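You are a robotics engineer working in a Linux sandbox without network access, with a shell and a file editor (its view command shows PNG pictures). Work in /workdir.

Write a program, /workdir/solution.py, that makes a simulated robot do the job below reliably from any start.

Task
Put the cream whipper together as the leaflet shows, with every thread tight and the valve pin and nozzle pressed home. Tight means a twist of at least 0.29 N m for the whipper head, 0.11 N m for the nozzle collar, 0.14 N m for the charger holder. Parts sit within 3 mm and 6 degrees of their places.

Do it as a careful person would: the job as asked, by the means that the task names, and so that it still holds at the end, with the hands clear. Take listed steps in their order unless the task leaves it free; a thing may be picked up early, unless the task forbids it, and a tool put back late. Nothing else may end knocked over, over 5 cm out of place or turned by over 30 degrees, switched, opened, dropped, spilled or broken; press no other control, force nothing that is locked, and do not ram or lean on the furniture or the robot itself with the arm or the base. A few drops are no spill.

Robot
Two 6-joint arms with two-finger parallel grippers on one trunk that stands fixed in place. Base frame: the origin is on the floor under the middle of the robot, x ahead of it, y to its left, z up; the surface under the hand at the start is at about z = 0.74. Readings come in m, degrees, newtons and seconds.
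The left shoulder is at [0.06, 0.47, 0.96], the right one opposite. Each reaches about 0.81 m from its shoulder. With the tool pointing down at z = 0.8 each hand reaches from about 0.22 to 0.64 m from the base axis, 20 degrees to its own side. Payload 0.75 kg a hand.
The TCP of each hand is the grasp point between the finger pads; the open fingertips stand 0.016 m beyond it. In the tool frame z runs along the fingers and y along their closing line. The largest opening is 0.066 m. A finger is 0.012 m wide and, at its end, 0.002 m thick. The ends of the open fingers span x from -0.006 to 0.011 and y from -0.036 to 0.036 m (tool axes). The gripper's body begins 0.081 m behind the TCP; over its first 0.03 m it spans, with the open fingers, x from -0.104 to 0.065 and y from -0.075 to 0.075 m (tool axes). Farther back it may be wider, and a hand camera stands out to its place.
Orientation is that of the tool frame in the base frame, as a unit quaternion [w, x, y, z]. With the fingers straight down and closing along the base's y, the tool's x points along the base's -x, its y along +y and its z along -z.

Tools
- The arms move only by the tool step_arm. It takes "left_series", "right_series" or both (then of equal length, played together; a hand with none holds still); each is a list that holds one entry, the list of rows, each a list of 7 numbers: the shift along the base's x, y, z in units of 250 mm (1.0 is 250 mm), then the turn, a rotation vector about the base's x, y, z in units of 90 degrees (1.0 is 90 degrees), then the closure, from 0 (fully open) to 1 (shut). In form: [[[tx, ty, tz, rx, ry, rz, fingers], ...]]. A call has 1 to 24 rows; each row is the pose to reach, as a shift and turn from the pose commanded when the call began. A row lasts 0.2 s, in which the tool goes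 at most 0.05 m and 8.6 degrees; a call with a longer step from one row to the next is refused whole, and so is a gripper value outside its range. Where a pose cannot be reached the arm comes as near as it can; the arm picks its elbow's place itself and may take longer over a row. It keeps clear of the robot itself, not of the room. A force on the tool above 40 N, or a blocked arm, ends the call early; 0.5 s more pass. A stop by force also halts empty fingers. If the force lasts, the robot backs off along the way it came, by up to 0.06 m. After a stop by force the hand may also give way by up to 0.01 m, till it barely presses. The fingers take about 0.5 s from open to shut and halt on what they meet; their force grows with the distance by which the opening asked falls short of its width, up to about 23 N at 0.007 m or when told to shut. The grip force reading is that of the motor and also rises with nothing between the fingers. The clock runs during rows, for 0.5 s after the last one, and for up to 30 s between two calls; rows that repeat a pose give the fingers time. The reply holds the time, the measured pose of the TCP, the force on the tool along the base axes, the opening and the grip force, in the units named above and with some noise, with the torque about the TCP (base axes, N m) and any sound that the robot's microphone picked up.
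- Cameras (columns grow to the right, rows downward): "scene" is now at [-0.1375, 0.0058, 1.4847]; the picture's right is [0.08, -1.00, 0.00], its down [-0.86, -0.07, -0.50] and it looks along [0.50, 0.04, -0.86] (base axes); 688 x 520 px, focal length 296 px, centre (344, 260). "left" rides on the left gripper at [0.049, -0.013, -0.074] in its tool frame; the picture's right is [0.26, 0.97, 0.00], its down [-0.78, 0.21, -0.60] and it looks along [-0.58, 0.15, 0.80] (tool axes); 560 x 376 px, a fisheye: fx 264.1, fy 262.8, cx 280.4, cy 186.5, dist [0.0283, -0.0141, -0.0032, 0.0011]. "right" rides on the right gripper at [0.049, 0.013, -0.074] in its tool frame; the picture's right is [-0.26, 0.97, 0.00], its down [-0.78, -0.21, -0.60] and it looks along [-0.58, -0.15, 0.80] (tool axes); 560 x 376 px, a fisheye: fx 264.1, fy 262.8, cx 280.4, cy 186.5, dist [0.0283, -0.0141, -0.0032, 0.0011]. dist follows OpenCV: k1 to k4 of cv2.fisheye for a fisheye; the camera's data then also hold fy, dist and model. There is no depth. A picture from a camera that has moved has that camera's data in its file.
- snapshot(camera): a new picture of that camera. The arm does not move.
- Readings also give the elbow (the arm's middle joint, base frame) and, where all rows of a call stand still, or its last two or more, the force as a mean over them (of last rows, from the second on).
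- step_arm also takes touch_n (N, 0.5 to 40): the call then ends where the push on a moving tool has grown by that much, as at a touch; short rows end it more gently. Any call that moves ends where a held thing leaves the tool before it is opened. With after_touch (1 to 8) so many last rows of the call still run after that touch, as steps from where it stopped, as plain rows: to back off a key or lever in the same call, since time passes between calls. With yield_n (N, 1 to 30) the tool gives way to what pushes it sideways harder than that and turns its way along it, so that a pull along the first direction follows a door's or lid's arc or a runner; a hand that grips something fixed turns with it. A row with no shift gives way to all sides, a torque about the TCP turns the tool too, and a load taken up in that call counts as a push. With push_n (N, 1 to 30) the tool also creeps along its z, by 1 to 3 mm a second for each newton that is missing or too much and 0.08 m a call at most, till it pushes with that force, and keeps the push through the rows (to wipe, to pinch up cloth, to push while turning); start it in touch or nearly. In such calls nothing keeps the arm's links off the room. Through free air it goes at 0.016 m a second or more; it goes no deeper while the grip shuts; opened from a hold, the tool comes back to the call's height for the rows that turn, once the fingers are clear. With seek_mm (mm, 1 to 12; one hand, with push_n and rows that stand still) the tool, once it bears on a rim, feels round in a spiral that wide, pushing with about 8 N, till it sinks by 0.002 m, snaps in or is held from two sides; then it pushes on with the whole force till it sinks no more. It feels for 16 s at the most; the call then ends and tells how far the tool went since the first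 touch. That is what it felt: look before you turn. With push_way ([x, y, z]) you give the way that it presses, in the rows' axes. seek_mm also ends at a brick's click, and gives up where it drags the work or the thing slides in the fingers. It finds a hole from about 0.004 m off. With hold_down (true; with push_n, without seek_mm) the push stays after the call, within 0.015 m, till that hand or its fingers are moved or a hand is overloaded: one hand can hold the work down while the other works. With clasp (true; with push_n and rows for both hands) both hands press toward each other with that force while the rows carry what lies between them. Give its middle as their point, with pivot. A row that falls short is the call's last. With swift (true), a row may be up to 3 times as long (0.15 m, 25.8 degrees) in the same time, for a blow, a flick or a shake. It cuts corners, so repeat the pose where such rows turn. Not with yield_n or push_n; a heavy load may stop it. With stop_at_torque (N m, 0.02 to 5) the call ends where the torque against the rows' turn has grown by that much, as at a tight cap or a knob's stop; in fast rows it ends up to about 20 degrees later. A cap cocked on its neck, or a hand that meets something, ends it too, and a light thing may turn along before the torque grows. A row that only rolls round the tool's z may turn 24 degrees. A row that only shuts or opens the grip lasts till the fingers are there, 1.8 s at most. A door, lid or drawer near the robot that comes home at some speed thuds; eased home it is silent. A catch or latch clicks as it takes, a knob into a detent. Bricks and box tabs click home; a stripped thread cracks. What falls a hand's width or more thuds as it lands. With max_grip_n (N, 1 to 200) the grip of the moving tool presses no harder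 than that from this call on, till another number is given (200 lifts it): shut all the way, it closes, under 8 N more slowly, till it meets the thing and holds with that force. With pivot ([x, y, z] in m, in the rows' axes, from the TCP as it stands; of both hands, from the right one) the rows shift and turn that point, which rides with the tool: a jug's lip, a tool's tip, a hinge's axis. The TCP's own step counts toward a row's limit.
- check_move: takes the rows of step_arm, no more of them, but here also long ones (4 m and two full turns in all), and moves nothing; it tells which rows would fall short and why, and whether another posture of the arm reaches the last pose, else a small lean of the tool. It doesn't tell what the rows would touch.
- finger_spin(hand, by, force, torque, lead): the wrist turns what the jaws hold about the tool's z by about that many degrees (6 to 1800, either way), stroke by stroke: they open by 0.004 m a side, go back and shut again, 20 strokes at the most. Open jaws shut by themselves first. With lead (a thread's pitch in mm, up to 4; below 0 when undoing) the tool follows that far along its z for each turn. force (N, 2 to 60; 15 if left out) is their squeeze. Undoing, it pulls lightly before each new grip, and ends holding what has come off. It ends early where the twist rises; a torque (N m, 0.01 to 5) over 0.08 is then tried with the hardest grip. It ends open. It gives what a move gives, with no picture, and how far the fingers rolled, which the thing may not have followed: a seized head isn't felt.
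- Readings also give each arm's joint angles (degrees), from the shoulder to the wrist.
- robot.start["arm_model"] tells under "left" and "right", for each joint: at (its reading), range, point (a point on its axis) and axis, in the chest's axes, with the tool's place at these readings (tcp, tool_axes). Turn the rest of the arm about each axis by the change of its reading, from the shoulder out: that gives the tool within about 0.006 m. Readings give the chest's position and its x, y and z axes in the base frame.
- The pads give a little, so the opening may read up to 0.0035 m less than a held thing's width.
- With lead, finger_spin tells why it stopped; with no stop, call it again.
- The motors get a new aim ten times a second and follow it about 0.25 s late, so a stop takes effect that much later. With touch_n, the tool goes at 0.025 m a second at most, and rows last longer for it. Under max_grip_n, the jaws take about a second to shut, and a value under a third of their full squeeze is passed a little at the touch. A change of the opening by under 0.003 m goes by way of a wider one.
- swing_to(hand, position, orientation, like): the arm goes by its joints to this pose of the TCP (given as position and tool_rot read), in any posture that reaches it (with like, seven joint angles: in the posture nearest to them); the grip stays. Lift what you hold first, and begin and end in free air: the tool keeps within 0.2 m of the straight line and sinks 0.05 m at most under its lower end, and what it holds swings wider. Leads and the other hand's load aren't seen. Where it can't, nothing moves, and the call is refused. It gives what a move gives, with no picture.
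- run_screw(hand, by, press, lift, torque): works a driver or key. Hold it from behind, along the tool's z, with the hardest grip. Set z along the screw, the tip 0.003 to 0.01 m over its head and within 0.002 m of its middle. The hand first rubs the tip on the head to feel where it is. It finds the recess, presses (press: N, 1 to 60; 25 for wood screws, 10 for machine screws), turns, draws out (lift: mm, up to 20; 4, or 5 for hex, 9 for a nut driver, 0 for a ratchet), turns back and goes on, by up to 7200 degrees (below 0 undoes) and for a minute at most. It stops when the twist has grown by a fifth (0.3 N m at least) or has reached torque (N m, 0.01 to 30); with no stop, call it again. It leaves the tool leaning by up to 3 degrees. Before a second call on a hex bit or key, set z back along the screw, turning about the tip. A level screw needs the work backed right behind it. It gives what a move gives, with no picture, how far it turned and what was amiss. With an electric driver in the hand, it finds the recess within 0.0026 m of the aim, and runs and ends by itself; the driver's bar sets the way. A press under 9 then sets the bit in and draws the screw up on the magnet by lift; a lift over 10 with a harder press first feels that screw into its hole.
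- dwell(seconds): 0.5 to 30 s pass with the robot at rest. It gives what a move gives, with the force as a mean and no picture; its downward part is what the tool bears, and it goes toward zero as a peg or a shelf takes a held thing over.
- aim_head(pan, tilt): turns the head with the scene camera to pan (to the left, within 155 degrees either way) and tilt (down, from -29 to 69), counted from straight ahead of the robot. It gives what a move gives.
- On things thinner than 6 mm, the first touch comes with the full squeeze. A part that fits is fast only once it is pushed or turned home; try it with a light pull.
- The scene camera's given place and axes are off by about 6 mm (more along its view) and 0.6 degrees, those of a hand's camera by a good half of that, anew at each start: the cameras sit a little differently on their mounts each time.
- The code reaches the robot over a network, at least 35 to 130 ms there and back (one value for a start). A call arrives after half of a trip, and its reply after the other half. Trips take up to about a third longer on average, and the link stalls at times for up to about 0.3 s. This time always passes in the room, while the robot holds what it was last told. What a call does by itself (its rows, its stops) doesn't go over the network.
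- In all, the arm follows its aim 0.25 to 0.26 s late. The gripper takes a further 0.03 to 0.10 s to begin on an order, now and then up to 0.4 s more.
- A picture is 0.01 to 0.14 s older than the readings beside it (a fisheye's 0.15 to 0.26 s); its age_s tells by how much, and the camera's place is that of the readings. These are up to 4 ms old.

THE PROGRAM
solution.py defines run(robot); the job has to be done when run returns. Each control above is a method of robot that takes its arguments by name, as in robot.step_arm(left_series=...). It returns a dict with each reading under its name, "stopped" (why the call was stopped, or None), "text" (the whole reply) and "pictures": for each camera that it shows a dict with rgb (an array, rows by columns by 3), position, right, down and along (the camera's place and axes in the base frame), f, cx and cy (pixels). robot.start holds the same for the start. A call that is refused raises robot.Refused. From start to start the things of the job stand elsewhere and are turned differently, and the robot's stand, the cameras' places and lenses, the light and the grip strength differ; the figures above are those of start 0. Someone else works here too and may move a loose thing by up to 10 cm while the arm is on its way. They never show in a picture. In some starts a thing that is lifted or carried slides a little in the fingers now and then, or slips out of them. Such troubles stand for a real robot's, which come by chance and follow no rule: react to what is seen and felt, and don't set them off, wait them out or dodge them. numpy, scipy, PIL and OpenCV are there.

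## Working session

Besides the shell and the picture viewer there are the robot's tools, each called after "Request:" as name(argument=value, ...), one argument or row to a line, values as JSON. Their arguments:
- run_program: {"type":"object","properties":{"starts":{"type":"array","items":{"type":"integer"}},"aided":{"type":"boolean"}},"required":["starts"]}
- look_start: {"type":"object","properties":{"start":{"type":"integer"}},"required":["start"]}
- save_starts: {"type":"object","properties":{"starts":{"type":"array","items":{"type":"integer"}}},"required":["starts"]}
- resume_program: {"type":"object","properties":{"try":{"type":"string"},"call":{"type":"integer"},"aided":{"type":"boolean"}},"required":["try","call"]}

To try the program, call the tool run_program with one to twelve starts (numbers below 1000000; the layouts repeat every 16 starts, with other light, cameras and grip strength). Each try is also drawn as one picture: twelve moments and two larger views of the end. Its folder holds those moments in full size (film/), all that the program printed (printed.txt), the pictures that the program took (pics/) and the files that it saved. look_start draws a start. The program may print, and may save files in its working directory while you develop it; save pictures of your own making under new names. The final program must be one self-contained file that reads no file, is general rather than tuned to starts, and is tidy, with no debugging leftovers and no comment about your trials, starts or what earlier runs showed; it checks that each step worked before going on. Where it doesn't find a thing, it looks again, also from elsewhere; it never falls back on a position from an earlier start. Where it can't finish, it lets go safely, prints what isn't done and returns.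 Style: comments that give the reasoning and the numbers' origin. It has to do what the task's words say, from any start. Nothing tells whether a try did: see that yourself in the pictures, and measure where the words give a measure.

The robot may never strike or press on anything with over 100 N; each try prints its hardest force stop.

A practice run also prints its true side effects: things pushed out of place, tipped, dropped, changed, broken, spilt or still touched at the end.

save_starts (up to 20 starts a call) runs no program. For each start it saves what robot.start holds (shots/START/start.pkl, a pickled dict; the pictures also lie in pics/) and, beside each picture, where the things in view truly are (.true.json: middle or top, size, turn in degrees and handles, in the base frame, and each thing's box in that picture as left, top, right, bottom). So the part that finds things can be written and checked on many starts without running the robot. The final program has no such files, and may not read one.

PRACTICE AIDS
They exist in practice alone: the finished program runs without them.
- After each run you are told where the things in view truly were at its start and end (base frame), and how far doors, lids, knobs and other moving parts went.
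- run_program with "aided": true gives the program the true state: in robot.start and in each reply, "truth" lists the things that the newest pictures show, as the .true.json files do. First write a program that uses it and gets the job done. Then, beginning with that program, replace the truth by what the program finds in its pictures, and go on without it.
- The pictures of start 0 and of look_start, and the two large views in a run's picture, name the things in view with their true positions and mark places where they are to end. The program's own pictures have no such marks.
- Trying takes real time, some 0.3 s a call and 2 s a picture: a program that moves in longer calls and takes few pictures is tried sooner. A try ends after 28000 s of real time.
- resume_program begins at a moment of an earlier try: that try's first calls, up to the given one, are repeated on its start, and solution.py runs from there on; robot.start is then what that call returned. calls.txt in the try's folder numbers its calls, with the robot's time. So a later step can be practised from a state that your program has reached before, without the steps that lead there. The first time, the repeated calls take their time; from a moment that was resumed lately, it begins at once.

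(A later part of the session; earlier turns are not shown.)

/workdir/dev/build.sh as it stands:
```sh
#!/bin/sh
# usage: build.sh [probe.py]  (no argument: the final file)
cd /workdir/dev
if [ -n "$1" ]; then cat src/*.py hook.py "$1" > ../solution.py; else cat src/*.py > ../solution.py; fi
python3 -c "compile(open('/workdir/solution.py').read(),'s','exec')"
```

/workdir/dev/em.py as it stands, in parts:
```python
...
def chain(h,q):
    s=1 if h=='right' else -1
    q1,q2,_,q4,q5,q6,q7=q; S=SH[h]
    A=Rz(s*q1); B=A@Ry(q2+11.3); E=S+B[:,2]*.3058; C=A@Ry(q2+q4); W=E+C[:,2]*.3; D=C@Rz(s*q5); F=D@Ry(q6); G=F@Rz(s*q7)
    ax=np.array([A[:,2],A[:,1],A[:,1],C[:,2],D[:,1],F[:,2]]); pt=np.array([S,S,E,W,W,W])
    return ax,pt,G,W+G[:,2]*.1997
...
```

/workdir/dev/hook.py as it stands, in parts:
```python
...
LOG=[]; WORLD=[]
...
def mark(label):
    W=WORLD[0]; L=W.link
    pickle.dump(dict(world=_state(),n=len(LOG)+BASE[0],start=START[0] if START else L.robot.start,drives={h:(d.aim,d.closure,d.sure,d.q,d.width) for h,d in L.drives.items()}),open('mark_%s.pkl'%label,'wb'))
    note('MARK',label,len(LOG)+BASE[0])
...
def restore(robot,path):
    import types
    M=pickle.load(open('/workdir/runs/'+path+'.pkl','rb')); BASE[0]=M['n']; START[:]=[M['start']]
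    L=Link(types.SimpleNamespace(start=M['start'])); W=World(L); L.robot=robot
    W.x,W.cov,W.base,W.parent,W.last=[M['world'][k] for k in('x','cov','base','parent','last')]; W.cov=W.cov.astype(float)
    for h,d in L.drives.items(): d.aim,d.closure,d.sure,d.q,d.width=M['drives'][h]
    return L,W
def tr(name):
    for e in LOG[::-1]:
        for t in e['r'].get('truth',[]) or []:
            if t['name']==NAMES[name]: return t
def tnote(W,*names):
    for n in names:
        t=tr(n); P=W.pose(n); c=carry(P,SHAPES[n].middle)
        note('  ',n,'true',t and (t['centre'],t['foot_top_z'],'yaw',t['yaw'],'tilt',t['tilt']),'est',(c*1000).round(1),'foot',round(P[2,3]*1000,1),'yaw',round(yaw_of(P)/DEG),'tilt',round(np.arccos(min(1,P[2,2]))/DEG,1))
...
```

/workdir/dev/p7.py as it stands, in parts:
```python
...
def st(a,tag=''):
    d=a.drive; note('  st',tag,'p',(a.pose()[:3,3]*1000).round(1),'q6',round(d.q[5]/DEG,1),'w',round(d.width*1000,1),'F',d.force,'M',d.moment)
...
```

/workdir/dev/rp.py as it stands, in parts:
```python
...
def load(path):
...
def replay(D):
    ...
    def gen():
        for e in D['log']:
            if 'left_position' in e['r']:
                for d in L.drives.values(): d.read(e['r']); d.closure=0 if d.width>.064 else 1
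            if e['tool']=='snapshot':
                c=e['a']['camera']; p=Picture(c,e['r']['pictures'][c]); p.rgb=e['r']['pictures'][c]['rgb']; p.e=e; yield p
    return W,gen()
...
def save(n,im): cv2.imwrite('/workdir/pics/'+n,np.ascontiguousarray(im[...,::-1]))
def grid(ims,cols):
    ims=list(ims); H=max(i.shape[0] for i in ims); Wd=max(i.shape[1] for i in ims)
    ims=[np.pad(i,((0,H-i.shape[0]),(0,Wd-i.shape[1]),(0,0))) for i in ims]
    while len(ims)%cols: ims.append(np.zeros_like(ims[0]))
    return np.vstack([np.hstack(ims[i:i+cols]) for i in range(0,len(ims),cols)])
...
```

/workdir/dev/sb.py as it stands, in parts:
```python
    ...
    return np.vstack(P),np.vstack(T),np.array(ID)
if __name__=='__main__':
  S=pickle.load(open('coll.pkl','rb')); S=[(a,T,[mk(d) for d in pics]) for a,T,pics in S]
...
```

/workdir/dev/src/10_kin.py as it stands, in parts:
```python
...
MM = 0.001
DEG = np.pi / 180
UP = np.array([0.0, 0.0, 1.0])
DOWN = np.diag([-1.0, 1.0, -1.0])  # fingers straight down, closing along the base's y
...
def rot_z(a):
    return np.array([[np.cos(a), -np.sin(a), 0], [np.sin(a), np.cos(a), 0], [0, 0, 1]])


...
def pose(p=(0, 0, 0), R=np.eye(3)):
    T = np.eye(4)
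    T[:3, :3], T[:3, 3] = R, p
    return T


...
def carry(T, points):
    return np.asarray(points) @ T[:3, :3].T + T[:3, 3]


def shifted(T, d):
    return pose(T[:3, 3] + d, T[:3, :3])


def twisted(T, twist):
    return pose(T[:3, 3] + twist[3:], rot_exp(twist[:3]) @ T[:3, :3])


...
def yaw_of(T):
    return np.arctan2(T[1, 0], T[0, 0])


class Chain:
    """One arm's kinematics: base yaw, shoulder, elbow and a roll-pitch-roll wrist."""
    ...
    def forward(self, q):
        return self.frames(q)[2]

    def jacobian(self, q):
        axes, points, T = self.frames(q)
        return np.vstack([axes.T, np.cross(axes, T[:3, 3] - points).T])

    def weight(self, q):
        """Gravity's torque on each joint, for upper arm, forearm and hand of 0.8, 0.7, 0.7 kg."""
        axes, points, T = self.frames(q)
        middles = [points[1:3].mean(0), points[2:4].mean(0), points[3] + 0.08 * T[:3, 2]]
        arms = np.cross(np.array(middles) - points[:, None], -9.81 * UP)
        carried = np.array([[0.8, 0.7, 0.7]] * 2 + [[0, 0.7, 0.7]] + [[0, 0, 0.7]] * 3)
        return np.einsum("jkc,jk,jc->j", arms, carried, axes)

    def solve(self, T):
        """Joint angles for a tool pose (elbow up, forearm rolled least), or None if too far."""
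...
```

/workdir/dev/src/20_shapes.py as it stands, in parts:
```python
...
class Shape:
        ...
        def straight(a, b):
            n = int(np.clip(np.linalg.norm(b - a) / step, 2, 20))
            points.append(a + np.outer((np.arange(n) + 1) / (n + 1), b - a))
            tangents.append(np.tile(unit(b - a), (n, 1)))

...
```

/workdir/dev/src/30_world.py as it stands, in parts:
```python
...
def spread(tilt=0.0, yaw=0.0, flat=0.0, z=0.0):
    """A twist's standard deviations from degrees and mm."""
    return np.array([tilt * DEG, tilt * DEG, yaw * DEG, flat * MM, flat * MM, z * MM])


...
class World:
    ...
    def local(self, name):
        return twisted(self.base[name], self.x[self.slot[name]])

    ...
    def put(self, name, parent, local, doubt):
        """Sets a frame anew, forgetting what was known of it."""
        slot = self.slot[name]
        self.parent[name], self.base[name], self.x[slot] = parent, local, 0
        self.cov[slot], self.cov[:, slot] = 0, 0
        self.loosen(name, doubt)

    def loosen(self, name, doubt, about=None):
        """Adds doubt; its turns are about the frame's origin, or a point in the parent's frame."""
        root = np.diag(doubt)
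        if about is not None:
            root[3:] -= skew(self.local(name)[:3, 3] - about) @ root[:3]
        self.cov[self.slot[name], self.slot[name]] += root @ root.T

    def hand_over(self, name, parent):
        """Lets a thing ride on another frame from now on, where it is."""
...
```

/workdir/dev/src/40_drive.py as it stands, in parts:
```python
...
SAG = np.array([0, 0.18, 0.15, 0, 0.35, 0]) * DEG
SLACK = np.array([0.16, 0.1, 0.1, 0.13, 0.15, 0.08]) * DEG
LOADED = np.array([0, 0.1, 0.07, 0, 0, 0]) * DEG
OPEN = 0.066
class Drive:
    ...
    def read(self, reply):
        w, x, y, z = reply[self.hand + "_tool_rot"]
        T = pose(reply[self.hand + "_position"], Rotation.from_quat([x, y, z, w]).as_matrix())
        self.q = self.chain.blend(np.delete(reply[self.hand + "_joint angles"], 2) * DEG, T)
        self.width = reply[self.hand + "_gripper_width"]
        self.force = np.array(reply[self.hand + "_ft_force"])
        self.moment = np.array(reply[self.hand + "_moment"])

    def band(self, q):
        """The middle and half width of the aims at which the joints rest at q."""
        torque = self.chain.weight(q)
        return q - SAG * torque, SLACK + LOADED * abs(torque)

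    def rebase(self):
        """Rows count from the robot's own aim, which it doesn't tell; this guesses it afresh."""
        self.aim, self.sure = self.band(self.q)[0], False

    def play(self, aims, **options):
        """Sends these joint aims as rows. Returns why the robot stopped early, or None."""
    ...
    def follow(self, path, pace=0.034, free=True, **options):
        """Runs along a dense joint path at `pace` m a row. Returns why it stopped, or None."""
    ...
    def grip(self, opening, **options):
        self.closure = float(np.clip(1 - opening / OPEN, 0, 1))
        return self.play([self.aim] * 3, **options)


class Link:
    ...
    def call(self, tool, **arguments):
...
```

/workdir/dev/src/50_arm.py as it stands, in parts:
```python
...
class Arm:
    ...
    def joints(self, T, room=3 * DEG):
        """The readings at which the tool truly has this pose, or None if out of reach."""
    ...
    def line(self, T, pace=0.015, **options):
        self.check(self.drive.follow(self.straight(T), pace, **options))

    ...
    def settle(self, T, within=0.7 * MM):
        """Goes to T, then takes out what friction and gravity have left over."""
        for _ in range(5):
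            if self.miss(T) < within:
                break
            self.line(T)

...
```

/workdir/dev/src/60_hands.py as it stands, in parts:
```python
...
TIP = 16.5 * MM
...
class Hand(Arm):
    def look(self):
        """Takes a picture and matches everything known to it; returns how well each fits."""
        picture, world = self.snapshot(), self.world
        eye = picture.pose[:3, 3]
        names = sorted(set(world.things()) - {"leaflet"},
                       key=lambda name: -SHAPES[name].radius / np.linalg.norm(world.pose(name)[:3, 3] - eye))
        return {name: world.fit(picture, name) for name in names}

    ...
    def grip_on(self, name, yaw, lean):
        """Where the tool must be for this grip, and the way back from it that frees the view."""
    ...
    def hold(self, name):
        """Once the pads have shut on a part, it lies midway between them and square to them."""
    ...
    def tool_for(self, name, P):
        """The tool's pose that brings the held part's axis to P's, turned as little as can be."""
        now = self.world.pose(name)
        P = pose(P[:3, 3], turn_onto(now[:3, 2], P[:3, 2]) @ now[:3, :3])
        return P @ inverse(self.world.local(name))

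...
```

```bash
cd /workdir/dev; cat > a5.py <<'E'
exec(open('rp.py').read())
D=pickle.load(open('../runs/011_start3/log.pkl','rb')); st=pickle.load(open('../runs/010_start3/log.pkl','rb'))['start']
ch=Chain(st['arm_model']['right'],np.array(st['chest position']))
C=ch.forward(D['log'][0]['aim']['right']); X=[]
for e in D['log']:
    row=np.array(e['a']['right_series'][0][-1]); C=twisted(C,np.r_[row[3:6]*90*DEG,row[:3]*.25]); a=ch.solve(C); q=e['q']['right']
    tau=ch.jacobian(q).T@np.r_[e['r']['right_moment'],e['r']['right_ft_force']]
    X.append(np.r_[(a-q)/DEG,tau,q/DEG])
X=np.array(X); dq=np.diff(X[:,12:],axis=0); X=X[1:]
print('weight',ch.weight(q),'band',SLACK/DEG+LOADED*abs(ch.weight(q))/DEG, 'sag',-SAG*ch.weight(q)/DEG)
for j in range(6):
    k=np.polyfit(X[:,6+j],X[:,j],1); r=X[:,j]-np.polyval(k,X[:,6+j])
    up=dq[:,j]>.2; dn=dq[:,j]<-.2
    print(j,'deg/Nm %.3f off %.2f resid %.3f'%(*k,r.std()),'| moving +: n%d d %.2f±%.2f tau %.2f±%.2f'%(up.sum(),X[up,j].mean(),X[up,j].std(),X[up,6+j].mean(),X[up,6+j].std()),' -: n%d d %.2f±%.2f tau %.2f±%.2f'%(dn.sum(),X[dn,j].mean(),X[dn,j].std(),X[dn,6+j].mean(),X[dn,6+j].std()))
print(X[-12:,:12])
print(D['log'][-1]['r']['text'])
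E
python3 a5.py 2>/dev/null
```

```text
weight [ 0.    5.03  2.96 -0.01 -0.   -0.  ] band [0.16 0.6  0.31 0.13 0.15 0.08] sag [-0.   -0.91 -0.44  0.    0.    0.  ]
0 deg/Nm -0.141 off 0.06 resid 0.145 | moving +: n0 d nan±nan tau nan±nan  -: n1 d -0.15±0.00 tau 0.22±0.00
1 deg/Nm -0.583 off -0.61 resid 0.554 | moving +: n11 d -0.40±0.13 tau 0.17±0.34  -: n13 d -1.77±0.14 tau 1.21±0.59
2 deg/Nm -0.147 off -0.24 resid 0.302 | moving +: n16 d 0.02±0.15 tau -0.73±0.87  -: n13 d -0.66±0.18 tau 1.46±1.22
3 deg/Nm -0.113 off 0.09 resid 0.146 | moving +: n7 d 0.13±0.10 tau -0.05±0.10  -: n9 d 0.05±0.08 tau 0.07±0.09
4 deg/Nm -0.038 off -0.07 resid 0.230 | moving +: n25 d 0.07±0.18 tau -0.03±0.79  -: n26 d -0.07±0.21 tau -0.40±0.84
5 deg/Nm 0.643 off 0.05 resid 0.181 | moving +: n7 d 0.03±0.10 tau 0.02±0.01  -: n8 d 0.07±0.11 tau 0.01±0.02
[[ 0.19 -0.31 -0.62 -0.01 -0.3  -0.01 -0.08  0.81  2.41 -0.01  1.34  0.02]
 [ 0.19 -0.27 -0.58 -0.01  0.02  0.19 -0.12  0.81  2.29 -0.02  1.16 -0.  ]
 [ 0.19 -0.22 -0.55 -0.01  0.06  0.23  0.03  0.56  2.08  0.04  1.16  0.01]
 [ 0.21 -0.53  0.07 -0.03 -0.15  0.23  0.39  0.11  1.    0.15  0.53 -0.02]
 [ 0.02 -1.02 -0.14  0.25 -0.29  0.13 -0.11  1.02  2.19  0.03  0.92  0.02]
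 [ 0.02 -1.06 -0.05  0.25 -0.31  0.13 -0.09  1.32  2.06 -0.03  0.7   0.01]
 [ 0.03 -1.06 -0.01  0.25 -0.32  0.13  0.12  0.95  2.03  0.11  0.86  0.01]
 [ 0.05 -1.05  0.02  0.21 -0.33  0.15 -0.11  0.97  1.55 -0.    0.5   0.02]
 [ 0.01 -1.03  0.07  0.24 -0.33  0.12 -0.3   0.98  1.7  -0.06  0.64  0.03]
 [ 0.02 -1.04  0.14  0.24 -0.37  0.12  0.3   0.91  1.44  0.21  0.53  0.03]
 [ 0.04 -1.04  0.19  0.2  -0.38  0.15  0.38  0.78  1.01  0.21  0.26  0.01]
 [ 0.04 -1.07  0.22  0.2  -0.4   0.15  0.34  0.89  0.82  0.14  0.1  -0.01]]
time_s: 325.4
left_position: [0.2169, 0.3993, 1.0816]
left_tool_rot: [-0.003, 0.174, 0.985, 0.0]
left_ft_force: [0.8, -0.1, 1.0]
left_mean force: [-0.1, 0.03, 0.1]
left_moment: [0.02, 0.0, 0.01]
left_gripper_width: 0.066
left_grasp_force: 0.1
left_joint angles: [24.2, -35.1, 0.0, 117.1, 0.1, 98.3, 4.1]
left_elbow: [-0.0537, 0.5204, 1.2398]
right_position: [0.4593, -0.4101, 0.956]
right_tool_rot: [-0.009, 0.525, 0.851, 0.008]
right_ft_force: [-0.8, 0.7, -2.3]
right_mean force: [-1.61, -0.22, -1.85]
right_moment: [0.01, -0.04, 0.01]
right_gripper_width: 0.0587
right_grasp_force: 24.2
right_joint angles: [7.9, 11.4, 0.0, 95.4, 1.4, 73.5, 70.8]
right_elbow: [0.1771, -0.452, 1.2432]
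right joints allow a turn about the tool's z of: [100.0, -240.0]
chest position: [0.0002, -0.0, 0.9601]
chest axes: [[1.0, 0.0, 0.0], [0.0, 1.0, 0.0], [0.0, 0.0, 1.0]]
head pan, tilt: [0.1, 55.0]
```

```bash
cd /workdir/dev; cat >> p7.py <<'E'
SOFT=np.array([.16,.18,.15,.35,.35,.35])*DEG
def bear(a,F,n=2):
    d=a.drive; want=np.array([0,0,F])
    for k in range(n):
        J=d.chain.jacobian(d.q)[3:]
        aim=d.aim+SOFT*(J.T@(d.force-want)) if k else d.band(d.q)[0]+SOFT*(J.T@-want)
        s=d.play(list(np.linspace(d.aim,aim,4)[1:])+[aim]*2); st(a,'bear %s'%s)
def roll(a,deg,per=12,**o):
    d=a.drive; n=int(np.ceil(abs(deg)/per)); e=np.zeros(6); e[5]=d.chain.sign*deg*DEG
    s=d.play([d.aim+e*(k+1)/n for k in range(n)],**o); st(a,'roll %s %s'%(s,[l for l in LOG[-1]['r']['text'].split('\n') if not l.startswith(('left_','right','chest','head pan','time'))]))
    return s
def truly(a,*names):
    a.world.link.call('snapshot',camera=a.hand); tnote(a.world,*names)
E
cat > e8.py <<'E'
exec(open('/workdir/dev/p7.py').read())
def main(robot):
    L,W=restore(robot,'010_start3/mark_head'); R=Hand(W,'right'); d=R.drive
    tgt=lambda z: pose(carry(W.pose('bottle'),[0,0,z*MM]))
    for z in (158,152,146): d.follow(R.straight(R.tool_for('head',tgt(z))),.004,free=False); st(R,z)
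    bear(R,10,3); truly(R,'head','bottle')
    for k in range(4):
        roll(R,30); truly(R,'head','bottle')
    bear(R,15,3)
    for k in range(3):
        roll(R,-60); truly(R,'head','bottle')
    for k in range(3):
        roll(R,50); truly(R,'head','bottle')
    mark('on')
E
./build.sh e8.py
```

```text
(no output)
```

Request:
resume_program(
  try="010_start3",
  call=129,
  aided=true,
)

```text
start 3: the program ran to its end; ended at 229 s after 30 calls; force stops 0; side effects: whipper head is still touched; picture: runs/012_start3/film.png
truly, at the start (base frame, m): whipper bottle middle [0.311, -0.193, 0.816], turned 59.0 degrees; neck gasket middle [0.43, -0.039, 0.748], turned 94.0 degrees; neck sieve middle [0.36, 0.099, 0.76], turned -112.0 degrees; whipper head middle [0.434, -0.238, 0.762], turned -94.0 degrees; valve pin middle [0.587, 0.055, 0.751], turned -45.0 degrees; nozzle collar middle [0.52, 0.21, 0.76], turned -7.0 degrees; piping nozzle middle [0.436, 0.091, 0.759], turned 125.0 degrees; charger holder middle [0.308, 0.177, 0.783], turned 145.0 degrees; cream whipper parts tray middle [0.41, 0.03, 0.749], turned -90.0 degrees; cream whipper leaflet middle [0.665, -0.228, 0.873], turned -89.0 degrees
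truly, at the end (base frame, m): whipper bottle middle [0.458, -0.412, 0.816], turned 9.0 degrees; neck gasket middle [0.458, -0.412, 0.874], turned 40.0 degrees; whipper head middle [0.457, -0.415, 0.906], turned 170.0 degrees; valve pin middle [0.587, 0.055, 0.751], turned -45.0 degrees; nozzle collar middle [0.52, 0.21, 0.76], turned -7.0 degrees; piping nozzle middle [0.436, 0.091, 0.759], turned 125.0 degrees; charger holder middle [0.308, 0.177, 0.783], turned 145.0 degrees; cream whipper leaflet middle [0.665, -0.228, 0.873], turned -89.0 degrees
```

```bash
cd /workdir; cut -c1-150 runs/012_start3/notes.txt | sed 's/ est .*//'
```

```text
1   st 158 p [ 461.2 -409.7  924.3] q6 70.9 w 58.5 F [-0.1 -0.2  1.9] M [0.03 0.19 0.01]
2   st 152 p [ 460.9 -409.9  918.3] q6 70.9 w 58.5 F [ 1.7 -0.2  1.9] M [ 0.06  0.15 -0.02]
3   st 146 p [ 462.2 -409.9  911.9] q6 71.0 w 58.5 F [-1.1 -0.8  3.8] M [-0.08  0.04  0.04]
4   st bear None p [ 462.2 -409.9  911.7] q6 71.0 w 58.5 F [1.  0.2 4.9] M [-0.13  0.05 -0.01]
5   st bear None p [ 461.5 -409.7  910.8] q6 70.9 w 58.5 F [-3.  -0.4  6.5] M [-0.07 -0.09 -0.01]
6   st bear None p [ 460.9 -408.2  910.2] q6 71.1 w 58.5 F [-0.1  0.  10.6] M [ 0.13 -0.09 -0.03]
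7    head true ([0.463, -0.41, 0.907], [0.884, 0.929], 'yaw', -118.0, 'tilt', 0)
7    bottle true ([0.46, -0.409, 0.816], [0.74, 0.892], 'yaw', 15.0, 'tilt', 0)
8   st roll None [] p [ 460.  -408.7  910. ] q6 100.6 w 58.5 F [1.3 0.  9.5] M [0.06 0.12 0.05]
9    head true ([0.461, -0.412, 0.906], [0.884, 0.929], 'yaw', -147.0, 'tilt', 0)
9    bottle true ([0.459, -0.409, 0.816], [0.74, 0.892], 'yaw', 14.0, 'tilt', 0)
10   st roll None [] p [ 459.6 -410.5  909.6] q6 130.2 w 58.5 F [-2.4 -1.1 10. ] M [-0.01  0.11  0.09]
11    head true ([0.459, -0.414, 0.906], [0.884, 0.929], 'yaw', -177.0, 'tilt', 0)
11    bottle true ([0.458, -0.411, 0.816], [0.74, 0.892], 'yaw', 10.0, 'tilt', 0)
12   st roll None [] p [ 459.5 -410.5  909.2] q6 160.4 w 58.5 F [-2.8 -0.5  8.6] M [0.29 0.06 0.06]
13    head true ([0.457, -0.413, 0.906], [0.883, 0.929], 'yaw', 153.0, 'tilt', 0)
13    bottle true ([0.458, -0.411, 0.816], [0.74, 0.892], 'yaw', 10.0, 'tilt', 0)
14   st roll out of reach [] p [ 459.5 -410.8  909. ] q6 174.8 w 58.5 F [-2.3 -0.2  6.2] M [ 0.11 -0.02  0.12]
15    head true ([0.456, -0.413, 0.906], [0.883, 0.928], 'yaw', 138.0, 'tilt', 0)
15    bottle true ([0.458, -0.411, 0.816], [0.74, 0.892], 'yaw', 9.0, 'tilt', 0)
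16   st bear None p [ 459.6 -411.2  905.9] q6 175.4 w 58.5 F [-0.3 -0.2 15.2] M [ 0.14 -0.12  0.  ]
17   st bear None p [ 459.6 -411.2  905.9] q6 175.4 w 58.5 F [ 0.8  0.7 15.8] M [ 0.11 -0.11  0.01]
18   st bear None p [ 459.7 -411.2  905.8] q6 175.4 w 58.5 F [-3.4 -0.7 16.4] M [ 0.09 -0.22 -0.02]
19   st roll None [] p [ 459.7 -411.1  905.3] q6 117.3 w 58.5 F [ 2.   0.5 18.1] M [ 0.09  0.2  -0.07]
20    head true ([0.459, -0.414, 0.906], [0.884, 0.929], 'yaw', -162.0, 'tilt', 0)
20    bottle true ([0.458, -0.411, 0.816], [0.74, 0.892], 'yaw', 9.0, 'tilt', 0)
21   st roll None [] p [ 459.7 -411.2  904.8] q6 57.3 w 58.5 F [-0.1  0.4 15.2] M [-0.03 -0.07 -0.08]
22    head true ([0.462, -0.412, 0.906], [0.884, 0.929], 'yaw', -102.0, 'tilt', 0)
22    bottle true ([0.458, -0.411, 0.816], [0.74, 0.892], 'yaw', 10.0, 'tilt', 0)
23   st roll None [] p [ 459.5 -411.1  904.3] q6 -3.6 w 58.5 F [ 3.4  0.8 17.8] M [ 0.01  0.26 -0.06]
24    head true ([0.461, -0.409, 0.906], [0.884, 0.929], 'yaw', -42.0, 'tilt', 0)
24    bottle true ([0.459, -0.411, 0.816], [0.74, 0.892], 'yaw', 10.0, 'tilt', 0)
25   st roll None [] p [ 459.1 -411.   903.8] q6 45.6 w 58.5 F [-2.3  0.3 12.6] M [ 0.2  -0.13  0.08]
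26    head true ([0.461, -0.411, 0.906], [0.884, 0.929], 'yaw', -91.0, 'tilt', 0)
26    bottle true ([0.458, -0.411, 0.816], [0.74, 0.892], 'yaw', 10.0, 'tilt', 0)
27   st roll None [] p [ 459.2 -410.9  903.3] q6 96.0 w 58.5 F [ 0.7  0.9 12.1] M [-0.08 -0.04  0.11]
28    head true ([0.46, -0.414, 0.906], [0.883, 0.929], 'yaw', -140.0, 'tilt', 0)
28    bottle true ([0.458, -0.411, 0.816], [0.74, 0.892], 'yaw', 10.0, 'tilt', 0)
29   st roll None [] p [ 459.  -411.2  903. ] q6 145.2 w 58.5 F [-0.4 -0.1 13.2] M [0.   0.11 0.12]
30    head true ([0.457, -0.415, 0.906], [0.883, 0.928], 'yaw', 170.0, 'tilt', 0)
30    bottle true ([0.458, -0.412, 0.816], [0.74, 0.892], 'yaw', 9.0, 'tilt', 0)
30 MARK on 159
```

```bash
cd /workdir/dev; cat >> p7.py <<'E'
def regrip(a,name,q6,up=.03,base='bottle'):
    W=a.world; d=a.drive
    bear(a,0,1); W.hand_over(name,base); Q=W.local(name); W.put(name,base,pose([0,0,Q[2,3]],rot_z(yaw_of(Q))),spread(0,4,.2,3)); W.loosen('bottle',spread(0,3,2,0))
    d.grip(OPEN); d.rebase(); a.line(shifted(a.pose(),UP*up)); a.look(); tnote(W,name,'bottle')
    best=min(((abs(a.joints(a.grip_on(name,y,0)[0],-1)[5]-q6*DEG),y) for y in np.arange(-180,180,5)*DEG if abs(np.sin(y))>.7))[1]
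    q=d.q.copy(); q[5]=a.joints(a.grip_on(name,best,0)[0],-1)[5]; d.follow([d.q,*np.linspace(d.q,q,60)]); a.look()
    a.settle(shifted(a.grip_on(name,best,0)[0],UP*up),1*MM); a.look()
    a.settle(a.grip_on(name,best,0)[0],.8*MM); d.grip(0); st(a,'regripped'); a.hold(name)
E
cat > e8.py <<'E'
exec(open('/workdir/dev/p7.py').read())
def main(robot):
    L,W=restore(robot,'012_start3/mark_on'); R=Hand(W,'right'); d=R.drive
    for s in range(3):
        regrip(R,'head',-150); mark('s%d'%s); bear(R,10,2)
        while d.q[5]<115*DEG:
            roll(R,50); truly(R,'head','bottle')
E
./build.sh e8.py
```

```text
(no output)
```

Request:
resume_program(
  try="012_start3",
  call=159,
  aided=true,
)

```text
start 3: the program ran to its end; ended at 333 s after 70 calls; force stops 0; side effects: whipper head is still touched; picture: runs/013_start3/film.png
truly, at the start (base frame, m): whipper bottle middle [0.311, -0.193, 0.816], turned 59.0 degrees; neck gasket middle [0.43, -0.039, 0.748], turned 94.0 degrees; neck sieve middle [0.36, 0.099, 0.76], turned -112.0 degrees; whipper head middle [0.434, -0.238, 0.762], turned -94.0 degrees; valve pin middle [0.587, 0.055, 0.751], turned -45.0 degrees; nozzle collar middle [0.52, 0.21, 0.76], turned -7.0 degrees; piping nozzle middle [0.436, 0.091, 0.759], turned 125.0 degrees; charger holder middle [0.308, 0.177, 0.783], turned 145.0 degrees; cream whipper parts tray middle [0.41, 0.03, 0.749], turned -90.0 degrees; cream whipper leaflet middle [0.665, -0.228, 0.873], turned -89.0 degrees
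truly, at the end (base frame, m): whipper bottle middle [0.447, -0.399, 0.816], turned -165.0 degrees; neck gasket middle [0.447, -0.399, 0.874], turned -135.0 degrees; whipper head middle [0.444, -0.4, 0.904], turned 97.0 degrees; valve pin middle [0.587, 0.055, 0.751], turned -45.0 degrees; nozzle collar middle [0.52, 0.21, 0.76], turned -7.0 degrees; piping nozzle middle [0.436, 0.091, 0.759], turned 125.0 degrees; charger holder middle [0.308, 0.177, 0.783], turned 145.0 degrees; cream whipper leaflet middle [0.665, -0.228, 0.873], turned -89.0 degrees
Traceback (most recent call last):
  File "solution.py", line 1114, in run
    try: main(robot)
         ~~~~^^^^^^^
  File "solution.py", line 1147, in main
    regrip(R,'head',-150); mark('s%d'%s); bear(R,10,2)
    ~~~~~~^^^^^^^^^^^^^^^
  File "<string>", line 67, in regrip
  File "solution.py", line 1060, in hold
    raise Trouble(f"the {name} is not in the grip")
<run_path>.Trouble: the head is not in the grip
```

```bash
cd /workdir; cat > dev/nn.sh <<'E'
#!/bin/sh
# compact notes of a run: joins truth lines to the line before
sed 's/ est .*//; s/ true (\[/ [/; s/, .yaw., / y/; s/, .tilt., / t/; s/None \[\] //; s/None //; s/  */ /g' /workdir/runs/$1/notes.txt | awk '{ if ($2 ~ /^(head|bottle|gasket|sieve|pin|collar|nozzle|holder)$/) { $1=""; printf " |%s", $0 } else printf "\n%s", $0 }' | sed 's/\[0\.[0-9]*, \(0\.[0-9]*\)\] y/\1 y/g; s/0\.\([0-9][0-9][0-9]\)/.\1/g' | cut -c1-${2:-220}
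E
chmod +x dev/nn.sh; dev/nn.sh 013_start3
```

```text
1 st bear p [ 459.6 -411.3 902.8] q6 145.7 w 58.4 F [-2.3 -0.4 8. ] M [0.3 0.16 0.01]
4 look right {'gasket': 0.58, 'head': 0.55, 'bottle': 0.53} | head [.458, -.415, .906], .928 y169.0 t0) | bottle [.458, -.412, .816], .892 y9.0 t0)
7 look right {'head': 0.34, 'bottle': 0.5, 'holder': 1.0, 'nozzle': 0.82, 'tray': 0.98}
12 look right {'head': 0.29, 'bottle': 0.1, 'holder': 0.85, 'collar': 0.84, 'nozzle': 0.79, 'tray': 0.96}
15 st regripped p [ 460.4 -412.9 904.1] q6 -111.1 w 59.4 F [-3.1 -0.9 2.6] M [ 0.03 -0.07 -0.04]
15 MARK s0 174
16 st bear p [ 459.7 -413.6 903.6] q6 -111.1 w 59.3 F [-2.6 -0.3 6.2] M [-0.02 0. 0. ]
17 st bear p [ 458.1 -414.3 902.9] q6 -111.1 w 59.2 F [-4.2 -1.7 9.2] M [-0.08 0.05 -0.02]
18 st roll p [ 458.4 -412.3 901.1] q6 -61.8 w 58.7 F [1. 0.2 3.8] M [-0.08 -0.04 0.05] | head [0.46, -0.41, .907], .932 y176.0 t4) | bottle [.459, -.402, .818], .896 y10.0 t4)
20 st roll p [ 458.7 -414. 900.7] q6 -11.8 w 58.7 F [-0.6 0.4 5. ] M [-0.13 -0.08 0.04] | head [.461, -.413, .907], .932 y126.0 t3) | bottle [.467, -.408, .818], .896 y-28.0 t3)
22 st roll p [ 458.8 -415.5 900.2] q6 38.2 w 58.7 F [6. 0.1 6.9] M [-0.03 0.21 0.05] | head [.461, -.416, .906], 0.93 y76.0 t2) | bottle [.467, -.418, .817], .895 y-61.0 t2)
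24 st roll p [ 458.2 -416. 899.7] q6 88.3 w 58.7 F [ 1.2 -1.7 5.9] M [ 0.01 0.24 -0.01] | head [.458, -.418, .906], .929 y26.0 t1) | bottle [.459, -.422, .817], .893 y-93.0 t1)
26 st roll p [ 457.8 -413.1 899. ] q6 138.5 w 58.7 F [-0.2 -0.3 2.8] M [ 0.02 -0.15 0.04] | head [.456, -.414, .905], .928 y-24.0 t0) | bottle [.455, -.417, .816], .892 y-117.0 t0)
28 st bear p [ 457.8 -413. 899. ] q6 138.6 w 58.7 F [2.4 0.6 0.5] M [ 0.07 0.26 -0.03]
31 look right {'gasket': 0.74, 'head': 0.34, 'bottle': 0.51} | head [.456, -.415, .905], .928 y-24.0 t0) | bottle [.455, -.417, .816], .892 y-117.0 t0)
35 look right {'gasket': 0.82, 'head': 0.43, 'bottle': 0.41, 'pin': 0.93}
41 look right {'gasket': 0.79, 'head': 0.39, 'bottle': 0.43, 'pin': 0.82}
43 st regripped p [ 456.8 -417.2 898.8] q6 -151.7 w 59.5 F [ 1.6 -1.7 5.6] M [-0.14 0.12 0. ]
43 MARK s1 202
44 st bear p [ 456.5 -417.3 898.8] q6 -151.7 w 59.5 F [-2.2 -0.9 3.6] M [ 0.11 -0.31 -0.05]
45 st bear p [ 456. -418.2 898.4] q6 -151.8 w 59.5 F [-1.2 -1.8 11.9] M [ 0.15 -0.26 -0.06]
46 st roll p [ 456.6 -417.7 897.6] q6 -102.8 w 59.5 F [ 0.7 -0.7 7.2] M [-0.04 -0.21 0.05] | head [.461, -.421, .905], .928 y-47.0 t0) | bottle [.459, -.423, .816], .892 y-103.0 t0)
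48 st roll p [ 456.5 -420. 897.2] q6 -52.5 w 59.5 F [ 3.1 -1.7 10.4] M [-0.06 0.2 0.04] | head [.455, -.425, .905], .928 y-97.0 t0) | bottle [.453, -.425, .816], .892 y-118.0 t0)
50 st roll p [ 455.6 -421.1 897. ] q6 -2.2 w 59.5 F [-2. -1.7 8.9] M [ 0.04 -0.12 0.06] | head [0.45, -.423, .905], .928 y-147.0 t1) | bottle [.447, -.422, .816], .893 y-131.0 t1)
52 st roll p [ 454.4 -420. 896.4] q6 47.7 w 59.5 F [ 0. -1.1 11.1] M [-0.03 -0.03 0.1 ] | head [.447, -.417, .905], .929 y163.0 t1) | bottle [.446, -.414, .817], .893 y-147.0 t1)
54 st roll p [ 453. -413.6 896.2] q6 97.3 w 59.5 F [0.9 1.3 8.1] M [-0.02 0.06 0.1 ] | head [0.45, -.406, .905], .928 y114.0 t1) | bottle [.451, -.404, .816], .893 y-172.0 t1)
56 st roll p [ 453. -412. 896.2] q6 147.9 w 59.5 F [-4. 1.1 7.2] M [ 0.06 -0.01 0.07] | head [.455, -.404, .905], .928 y64.0 t1) | bottle [.458, -.404, .816], .893 y169.0 t1)
58 st bear p [ 452.1 -410.5 896.2] q6 148.2 w 59.5 F [-5.2 -1.3 -4.2] M [ 0. -0.15 -0.05]
61 look right {'gasket': 0.85, 'head': 0.45, 'sieve': 0.52, 'bottle': 0.54} | head [.455, -.402, .905], .928 y64.0 t1) | bottle [.456, -.402, .817], .893 y169.0 t1)
64 look right {'head': 0.38, 'sieve': 0.39, 'bottle': 0.33, 'holder': 0.85, 'collar': 0.81, 'nozzle': 0.79, 'tray': 0.99}
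66 look right {'head': 0.31, 'sieve': 0.44, 'bottle': 0.39, 'holder': 0.81, 'collar': 0.85, 'nozzle': 0.71, 'tray': 0.97}
70 st regripped p [ 454.2 -417.3 897.1] q6 -103.6 w 51.8 F [3.6 0.2 0.2] M [ 0.01 0.16 -0.06]
```

```bash
cd /workdir/dev; cat > a6.py <<'E'
exec(open('rp.py').read())
def pics(run): return [(i+1,e['r']['pictures'][e['a']['camera']]['rgb']) for i,e in enumerate(pickle.load(open('../runs/%s/log.pkl'%run,'rb'))['log']) if e['tool']=='snapshot']
def show(items,cols=3,box=(100,40,460,376),sc=1.1):
    ims=[]
    for run,n in items:
        im=dict(pics(run))[n]; im=(255*(im/255.)**.75).astype(np.uint8)[box[1]:box[3],box[0]:box[2]]; im=cv2.resize(im,None,fx=sc,fy=sc,interpolation=cv2.INTER_CUBIC); cv2.putText(im,f'{run[:3]}:{n}',(4,16),0,.55,(255,255,0),1); ims.append(im)
    save('a.png',grid(ims,cols))
if __name__=='__main__': show([(a.split(':')[0],int(a.split(':')[1])) for a in sys.argv[1:]])
E
python3 a6.py 012_start3:7 012_start3:15 012_start3:30 013_start3:4 013_start3:12 013_start3:19 2>/dev/null
```

```text
(no output)
```

View /workdir/pics/a.png

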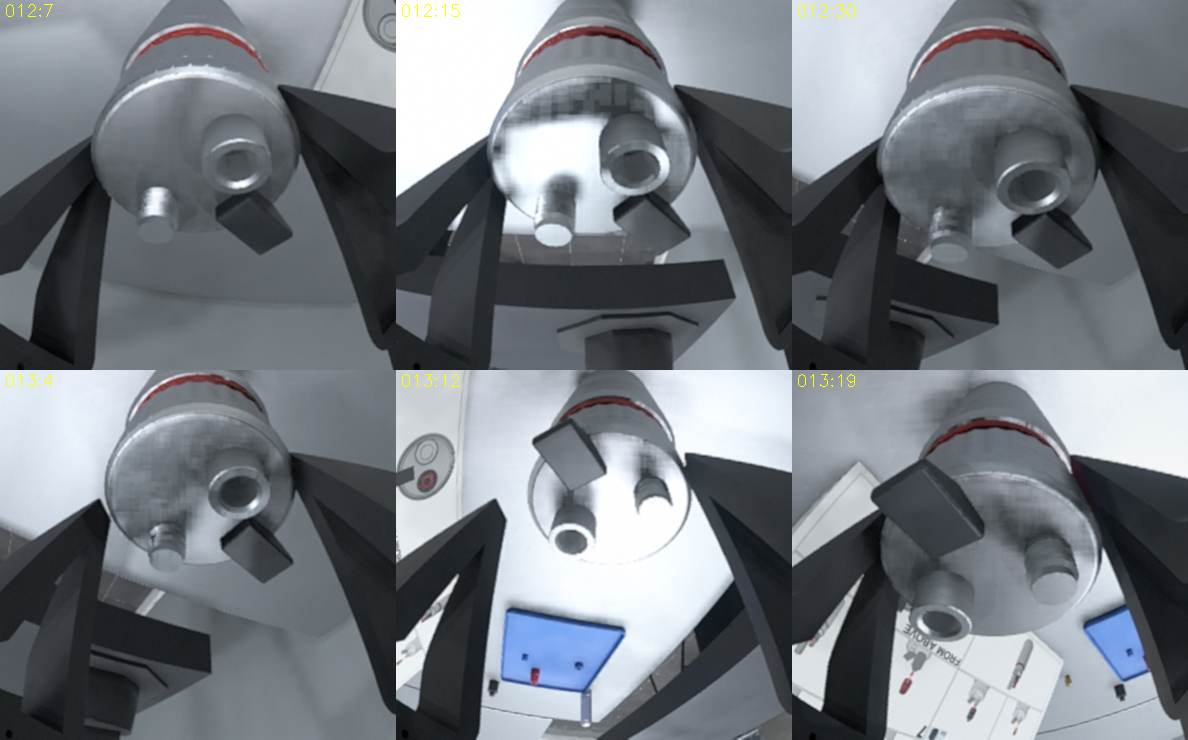

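```bash
cd /workdir/dev; cat >> p7.py <<'E'
def retruth(a,name='head',base='bottle'):
    W=a.world; t=tr(name); b=tr(base)
    W.put('bottle','table',pose([*b['centre'][:2],0]),spread(0,0,1.5,0))
    W.put(name,base,pose([0,0,t['foot_top_z'][0]-.74+.0003],rot_z(t['yaw']*DEG)),spread(0,1,.2,.5))
def pair(a,q6,up=.03):
    W=a.world; d=a.drive
    def G(y): return W.pose('head')@pose([0,0,.0313+TIP],rot_z(y)@DOWN)
    y=min((90*DEG,-90*DEG),key=lambda y:abs(a.joints(G(y),-1)[5]-q6*DEG))
    q=d.q.copy(); q[5]=a.joints(G(y),-1)[5]; d.follow([d.q,*np.linspace(d.q,q,60)]); a.look()
    a.settle(shifted(G(y),UP*.02),1*MM); a.look(); tnote(W,'head'); d.grip(.054)
    a.settle(shifted(G(y),UP*.002),.7*MM); d.grip(0); st(a,'pair')
def letgo(a,up=.03):
    bear(a,0,1); a.drive.grip(OPEN); a.drive.rebase(); a.line(shifted(a.pose(),UP*up)); truly(a,'head','bottle'); retruth(a); a.look()
E
cat > e8.py <<'E'
exec(open('/workdir/dev/p7.py').read())
def main(robot):
    L,W=restore(robot,'012_start3/mark_on'); R=Hand(W,'right'); d=R.drive
    for s in range(4):
        letgo(R); pair(R,-80); mark('s%d'%s); bear(R,25,3)
        while d.q[5]<115*DEG:
            roll(R,50); truly(R,'head','bottle')
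            if d.moment[2]>.4: return
E
./build.sh e8.py
```

```text
(no output)
```

Request:
resume_program(
  try="012_start3",
  call=159,
  aided=true,
)

```text
start 3: the program ran to its end; ended at 386 s after 118 calls; force stops 0; side effects: whipper head is still touched; picture: runs/014_start3/film.png
truly, at the start (base frame, m): whipper bottle middle [0.311, -0.193, 0.816], turned 59.0 degrees; neck gasket middle [0.43, -0.039, 0.748], turned 94.0 degrees; neck sieve middle [0.36, 0.099, 0.76], turned -112.0 degrees; whipper head middle [0.434, -0.238, 0.762], turned -94.0 degrees; valve pin middle [0.587, 0.055, 0.751], turned -45.0 degrees; nozzle collar middle [0.52, 0.21, 0.76], turned -7.0 degrees; piping nozzle middle [0.436, 0.091, 0.759], turned 125.0 degrees; charger holder middle [0.308, 0.177, 0.783], turned 145.0 degrees; cream whipper parts tray middle [0.41, 0.03, 0.749], turned -90.0 degrees; cream whipper leaflet middle [0.665, -0.228, 0.873], turned -89.0 degrees
truly, at the end (base frame, m): whipper bottle middle [0.466, -0.391, 0.816], turned -18.0 degrees; neck gasket middle [0.466, -0.391, 0.874], turned 12.0 degrees; whipper head middle [0.463, -0.392, 0.902], turned 123.0 degrees; valve pin middle [0.587, 0.055, 0.751], turned -45.0 degrees; nozzle collar middle [0.52, 0.21, 0.76], turned -7.0 degrees; piping nozzle middle [0.436, 0.091, 0.759], turned 125.0 degrees; charger holder middle [0.308, 0.177, 0.783], turned 145.0 degrees; cream whipper leaflet middle [0.665, -0.228, 0.873], turned -89.0 degrees
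```

```bash
cd /workdir; dev/nn.sh 014_start3 | grep -v MARK
```

```text
1 st bear p [ 459.4 -411.2 902.6] q6 145.7 w 58.4 F [-2. 0.5 8. ] M [0.34 0.16 0.02] | head [.458, -.415, .906], .928 y169.0 t0) | bottle [.458, -.412, .816], .892 y9.0 t0)
5 look right {'head': 0.78, 'gasket': 0.79, 'bottle': 0.86}
8 look right {'head': 0.41, 'bottle': 0.54, 'collar': 0.82, 'nozzle': 0.75, 'pin': 0.86, 'tray': 1.0}
14 look right {'head': 0.3, 'bottle': 0.51, 'collar': 0.86, 'nozzle': 0.75, 'pin': 0.86, 'tray': 1.0} | head [.443, -.412, .906], .928 y-142.0 t0)
19 st pair p [ 457.6 -412.5 934. ] q6 -68.8 w 9.8 F [-7.1 -0.2 -0.7] M [ 0.14 -0.13 0. ]
20 st bear p [ 456.7 -412.8 933.4] q6 -69.0 w 8.5 F [ 0.4 1. 18.4] M [ 0.27 0. -0.05]
21 st bear p [ 457. -412.4 933.5] q6 -69.3 w 8.4 F [-2.7 -0.5 22.8] M [ 0.26 -0.05 0.05]
22 st bear p [ 457. -412.5 933.5] q6 -69.3 w 8.4 F [ 0.5 0.1 25.5] M [ 0.24 -0.02 0.02]
23 st roll p [ 456.2 -417.2 934. ] q6 -20.2 w 8.0 F [-2.7 -2. 30.8] M [0. 0.08 0.2 ] | head [0.45, -.408, .906], .931 y153.0 t2) | bottle [.448, -.406, .817], .895 y40.0 t2)
25 st roll p [ 457.4 -417.9 934.9] q6 29.7 w 8.1 F [ 0.9 -1.5 30.4] M [-0.3 0.14 0.16] | head [.459, -.407, .907], .934 y103.0 t6) | bottle [.453, -.405, .818], .899 y35.0 t6)
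27 st roll p [ 456.7 -414.8 935.1] q6 80.1 w 7.8 F [-0.5 -0.9 29.1] M [-0.29 0.29 0.13] | head [.464, -.409, .908], .935 y53.0 t7) | bottle [.459, -.402, .819], 0.9 y15.0 t7)
29 st roll p [ 456.2 -406.9 934.9] q6 129.7 w 7.6 F [ 0.8 2.3 29.2] M [-0.08 0.09 0.15] | head [.465, -.409, .907], .935 y4.0 t7) | bottle [.467, -.401, .819], .899 y-14.0 t7)
31 st bear p [ 456.2 -406.7 935.8] q6 130.1 w 7.6 F [-0.6 0.9 1.7] M [ 0. 0.28 -0.05] | head [.468, -.388, .905], .927 y2.0 t0) | bottle [.468, -.391, .816], .892 y-16.0 t0)
35 look right {'head': 0.85, 'gasket': 0.88, 'bottle': 1.0}
38 look right {'head': 0.76, 'bottle': 0.84, 'holder': 0.88, 'collar': 0.79, 'nozzle': 0.75, 'pin': 0.89, 'tray': 1.0}
40 look right {'head': 0.79, 'bottle': 0.74, 'holder': 0.85, 'collar': 0.7, 'nozzle': 0.75, 'pin': 0.86, 'tray': 0.99} | head [.468, -.388, .905], .927 y2.0 t0)
47 st pair p [ 467.4 -391.5 934.3] q6 -78.8 w 43.1 F [ 2.4 0.4 -0.1] M [-0.11 0.32 0. ]
48 st bear p [ 467.9 -391.8 931.5] q6 -78.8 w 43.1 F [ 1.9 0.5 13.8] M [-0.13 0.09 0.06]
49 st bear p [ 468.5 -391.8 931.1] q6 -78.8 w 43.1 F [-2.4 -1.2 23.3] M [-0.04 -0.04 0.01]
50 st bear p [ 468.3 -391.9 931.1] q6 -78.8 w 43.1 F [-2.5 -0.5 19.7] M [-0.03 -0.9 -0.04]
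51 st roll p [ 468.1 -391.6 931. ] q6 -29.1 w 43.1 F [ 0.8 -0.5 22.5] M [ 0.2 -0.1 0.06] | head [0.47, -.389, .905], .927 y-48.0 t0) | bottle [.468, -.391, .816], .892 y-16.0 t0)
53 st roll p [ 467.9 -390.9 930.5] q6 20.9 w 43.1 F [-1.9 -0.7 22.1] M [ 0.55 -0.14 0.07] | head [.471, -.391, .904], .927 y-98.0 t0) | bottle [.468, -.391, .816], .892 y-16.0 t0)
55 st roll p [ 468.3 -391.2 930.4] q6 71.0 w 43.1 F [-5.4 -1.2 21.3] M [ 0.4 -0.64 0.06] | head [0.47, -.393, .904], .927 y-148.0 t0) | bottle [.468, -.391, .816], .892 y-17.0 t0)
57 st roll p [ 468. -392. 930.2] q6 121.0 w 43.1 F [ 0.4 0.9 22.2] M [ 0.09 -0.58 0.03] | head [.467, -.394, .904], .926 y162.0 t0) | bottle [.468, -.391, .816], .892 y-17.0 t0)
59 st bear p [ 468.2 -392. 930.7] q6 121.1 w 43.1 F [0.3 0.1 0.6] M [ 0.13 -0.27 -0.05] | head [.467, -.394, .904], .926 y162.0 t0) | bottle [.468, -.391, .816], .892 y-17.0 t0)
63 look right {'head': 0.81, 'gasket': 0.62, 'bottle': 0.92}
66 look right {'head': 0.7, 'bottle': 0.8, 'collar': 0.79, 'nozzle': 0.83, 'pin': 0.81, 'tray': 1.0}
70 look right {'head': 0.68, 'bottle': 0.89, 'collar': 0.86, 'nozzle': 0.79, 'pin': 0.86, 'tray': 1.0} | head [.467, -.394, .904], .926 y162.0 t0)
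77 st pair p [ 466.9 -390.5 931.6] q6 -59.7 w 43.2 F [ 6.1 0.3 -0.3] M [-0.08 -0.12 0.04]
78 st bear p [ 466.9 -390.8 930.3] q6 -60.2 w 43.2 F [ 5. 1.2 14.8] M [-0.1 0.06 -0.02]
79 st bear p [ 467.7 -391. 929.6] q6 -60.3 w 43.2 F [-1.8 0.1 19.4] M [-0.05 -0.33 0.03]
80 st bear p [ 467.7 -391. 929.5] q6 -60.3 w 43.2 F [-3.2 -0.2 23.7] M [-0.12 -0.46 0.01]
81 st roll p [ 468. -391.3 929.3] q6 -10.8 w 43.2 F [ 4.6 -0.5 27.3] M [-0.23 0.11 0.09] | head [.464, -.392, .903], .926 y113.0 t0) | bottle [.467, -.391, .816], .892 y-17.0 t0)
83 st roll p [ 467.9 -391.7 929.2] q6 39.4 w 43.2 F [ 5.9 -0.3 26.6] M [-0.1 -0.05 0.11] | head [.464, -.389, .903], .926 y62.0 t0) | bottle [.467, -.391, .816], .892 y-17.0 t0)
85 st roll p [ 467.5 -391.9 928.9] q6 89.7 w 43.2 F [ 3.1 0.2 26.6] M [0.11 0.04 0.09] | head [.466, -.388, .903], .925 y12.0 t0) | bottle [.467, -.391, .816], .892 y-17.0 t0)
87 st roll p [ 466.9 -391.8 928.6] q6 139.5 w 43.2 F [-1.6 -0.4 23.7] M [ 0.13 -0.33 0.05] | head [.469, -.388, .903], .925 y-38.0 t0) | bottle [.467, -.391, .816], .892 y-17.0 t0)
89 st bear p [ 466.4 -391.4 929. ] q6 139.7 w 43.2 F [6.8 1.9 3.3] M [ 0.2 0.37 -0.03] | head [.469, -.388, .903], .925 y-38.0 t0) | bottle [.467, -.391, .816], .892 y-17.0 t0)
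93 look right {'gasket': 0.78, 'head': 0.62, 'bottle': 0.74}
96 look right {'head': 0.73, 'bottle': 0.79, 'pin': 0.85}
100 look right {'head': 0.75, 'bottle': 0.85, 'pin': 0.74} | head [.469, -.388, .903], .925 y-38.0 t0)
107 st pair p [ 465.4 -391.8 930.3] q6 -39.5 w 43.4 F [7.7 2.4 1.1] M [-0.08 -0.1 0. ]
108 st bear p [ 465.6 -391.7 928.2] q6 -39.7 w 43.4 F [ 3.5 2.1 14.4] M [-0.14 0.05 0.04]
109 st bear p [ 465.7 -391.8 928. ] q6 -39.7 w 43.4 F [-1.2 0.3 20.1] M [ 0.02 -0.25 0.05]
110 st bear p [ 465.8 -391.8 927.9] q6 -39.7 w 43.4 F [-2.5 -0.6 22.6] M [-0.02 -0.25 0.06]
111 st roll p [ 465.6 -391.5 927.7] q6 9.8 w 43.4 F [ 1.2 0.4 23.4] M [0.11 0.12 0.12] | head [.469, -0.39, .902], .925 y-87.0 t0) | bottle [.466, -.391, .816], .892 y-17.0 t0)
113 st roll p [ 465.5 -391.5 927.4] q6 59.9 w 43.4 F [ 0.5 -0.6 21.4] M [ 0.49 -0.4 0.03] | head [.468, -.393, .902], .925 y-137.0 t0) | bottle [.466, -.391, .816], .892 y-18.0 t0)
115 st roll p [ 465.8 -391.8 927. ] q6 109.7 w 43.4 F [ 0.6 0.1 22.8] M [ 0.07 -0.29 0.09] | head [.466, -.394, .902], .924 y173.0 t0) | bottle [.466, -.391, .816], .892 y-18.0 t0)
117 st roll p [ 465.6 -391.7 926.8] q6 160.1 w 43.4 F [ 3.6 -0.1 24.7] M [0.32 0.11 0.1 ] | head [.463, -.392, .902], .924 y123.0 t0) | bottle [.466, -.391, .816], .892 y-18.0 t0)
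```

```bash
cd /workdir/dev; grep MARK ../runs/014_start3/notes.txt | tail -1; cat > e8.py <<'E'
exec(open('/workdir/dev/p7.py').read())
def main(robot):
    L,W=restore(robot,'014_start3/mark_s3'); R=Hand(W,'right'); d=R.drive
    bear(R,25,3); roll(R,190,12,stop_at_torque=.15)
    for s in range(3):
        letgo(R,.03); pair(R,-90); mark('t%d'%s); bear(R,25,3)
        while d.q[5]<140*DEG:
            roll(R,20,10); truly(R,'head','bottle')
            if d.moment[2]>.2:
                mark('near')
                for k in range(8):
                    roll(R,3,1); truly(R,'head','bottle')
                    if d.moment[2]>.5: break
                mark('tight'); return
E
./build.sh e8.py
```

```text
107 MARK s3 266
```

Request:
resume_program(
  try="014_start3",
  call=266,
  aided=true,
)

```text
start 3: the program ran to its end; ended at 512 s after 127 calls; force stops 1, the hardest at 41 N; side effects: whipper head is still touched; picture: runs/015_start3/film.png
truly, at the start (base frame, m): whipper bottle middle [0.311, -0.193, 0.816], turned 59.0 degrees; neck gasket middle [0.43, -0.039, 0.748], turned 94.0 degrees; neck sieve middle [0.36, 0.099, 0.76], turned -112.0 degrees; whipper head middle [0.434, -0.238, 0.762], turned -94.0 degrees; valve pin middle [0.587, 0.055, 0.751], turned -45.0 degrees; nozzle collar middle [0.52, 0.21, 0.76], turned -7.0 degrees; piping nozzle middle [0.436, 0.091, 0.759], turned 125.0 degrees; charger holder middle [0.308, 0.177, 0.783], turned 145.0 degrees; cream whipper parts tray middle [0.41, 0.03, 0.749], turned -90.0 degrees; cream whipper leaflet middle [0.665, -0.228, 0.873], turned -89.0 degrees
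truly, at the end (base frame, m): whipper bottle middle [0.442, -0.408, 0.816], turned 52.0 degrees; neck gasket middle [0.443, -0.408, 0.874], turned 82.0 degrees; whipper head middle [0.445, -0.407, 0.902], turned -58.0 degrees; valve pin middle [0.587, 0.055, 0.751], turned -45.0 degrees; nozzle collar middle [0.52, 0.21, 0.76], turned -7.0 degrees; piping nozzle middle [0.436, 0.091, 0.759], turned 125.0 degrees; charger holder middle [0.308, 0.177, 0.783], turned 145.0 degrees; cream whipper leaflet middle [0.665, -0.228, 0.873], turned -89.0 degrees
```

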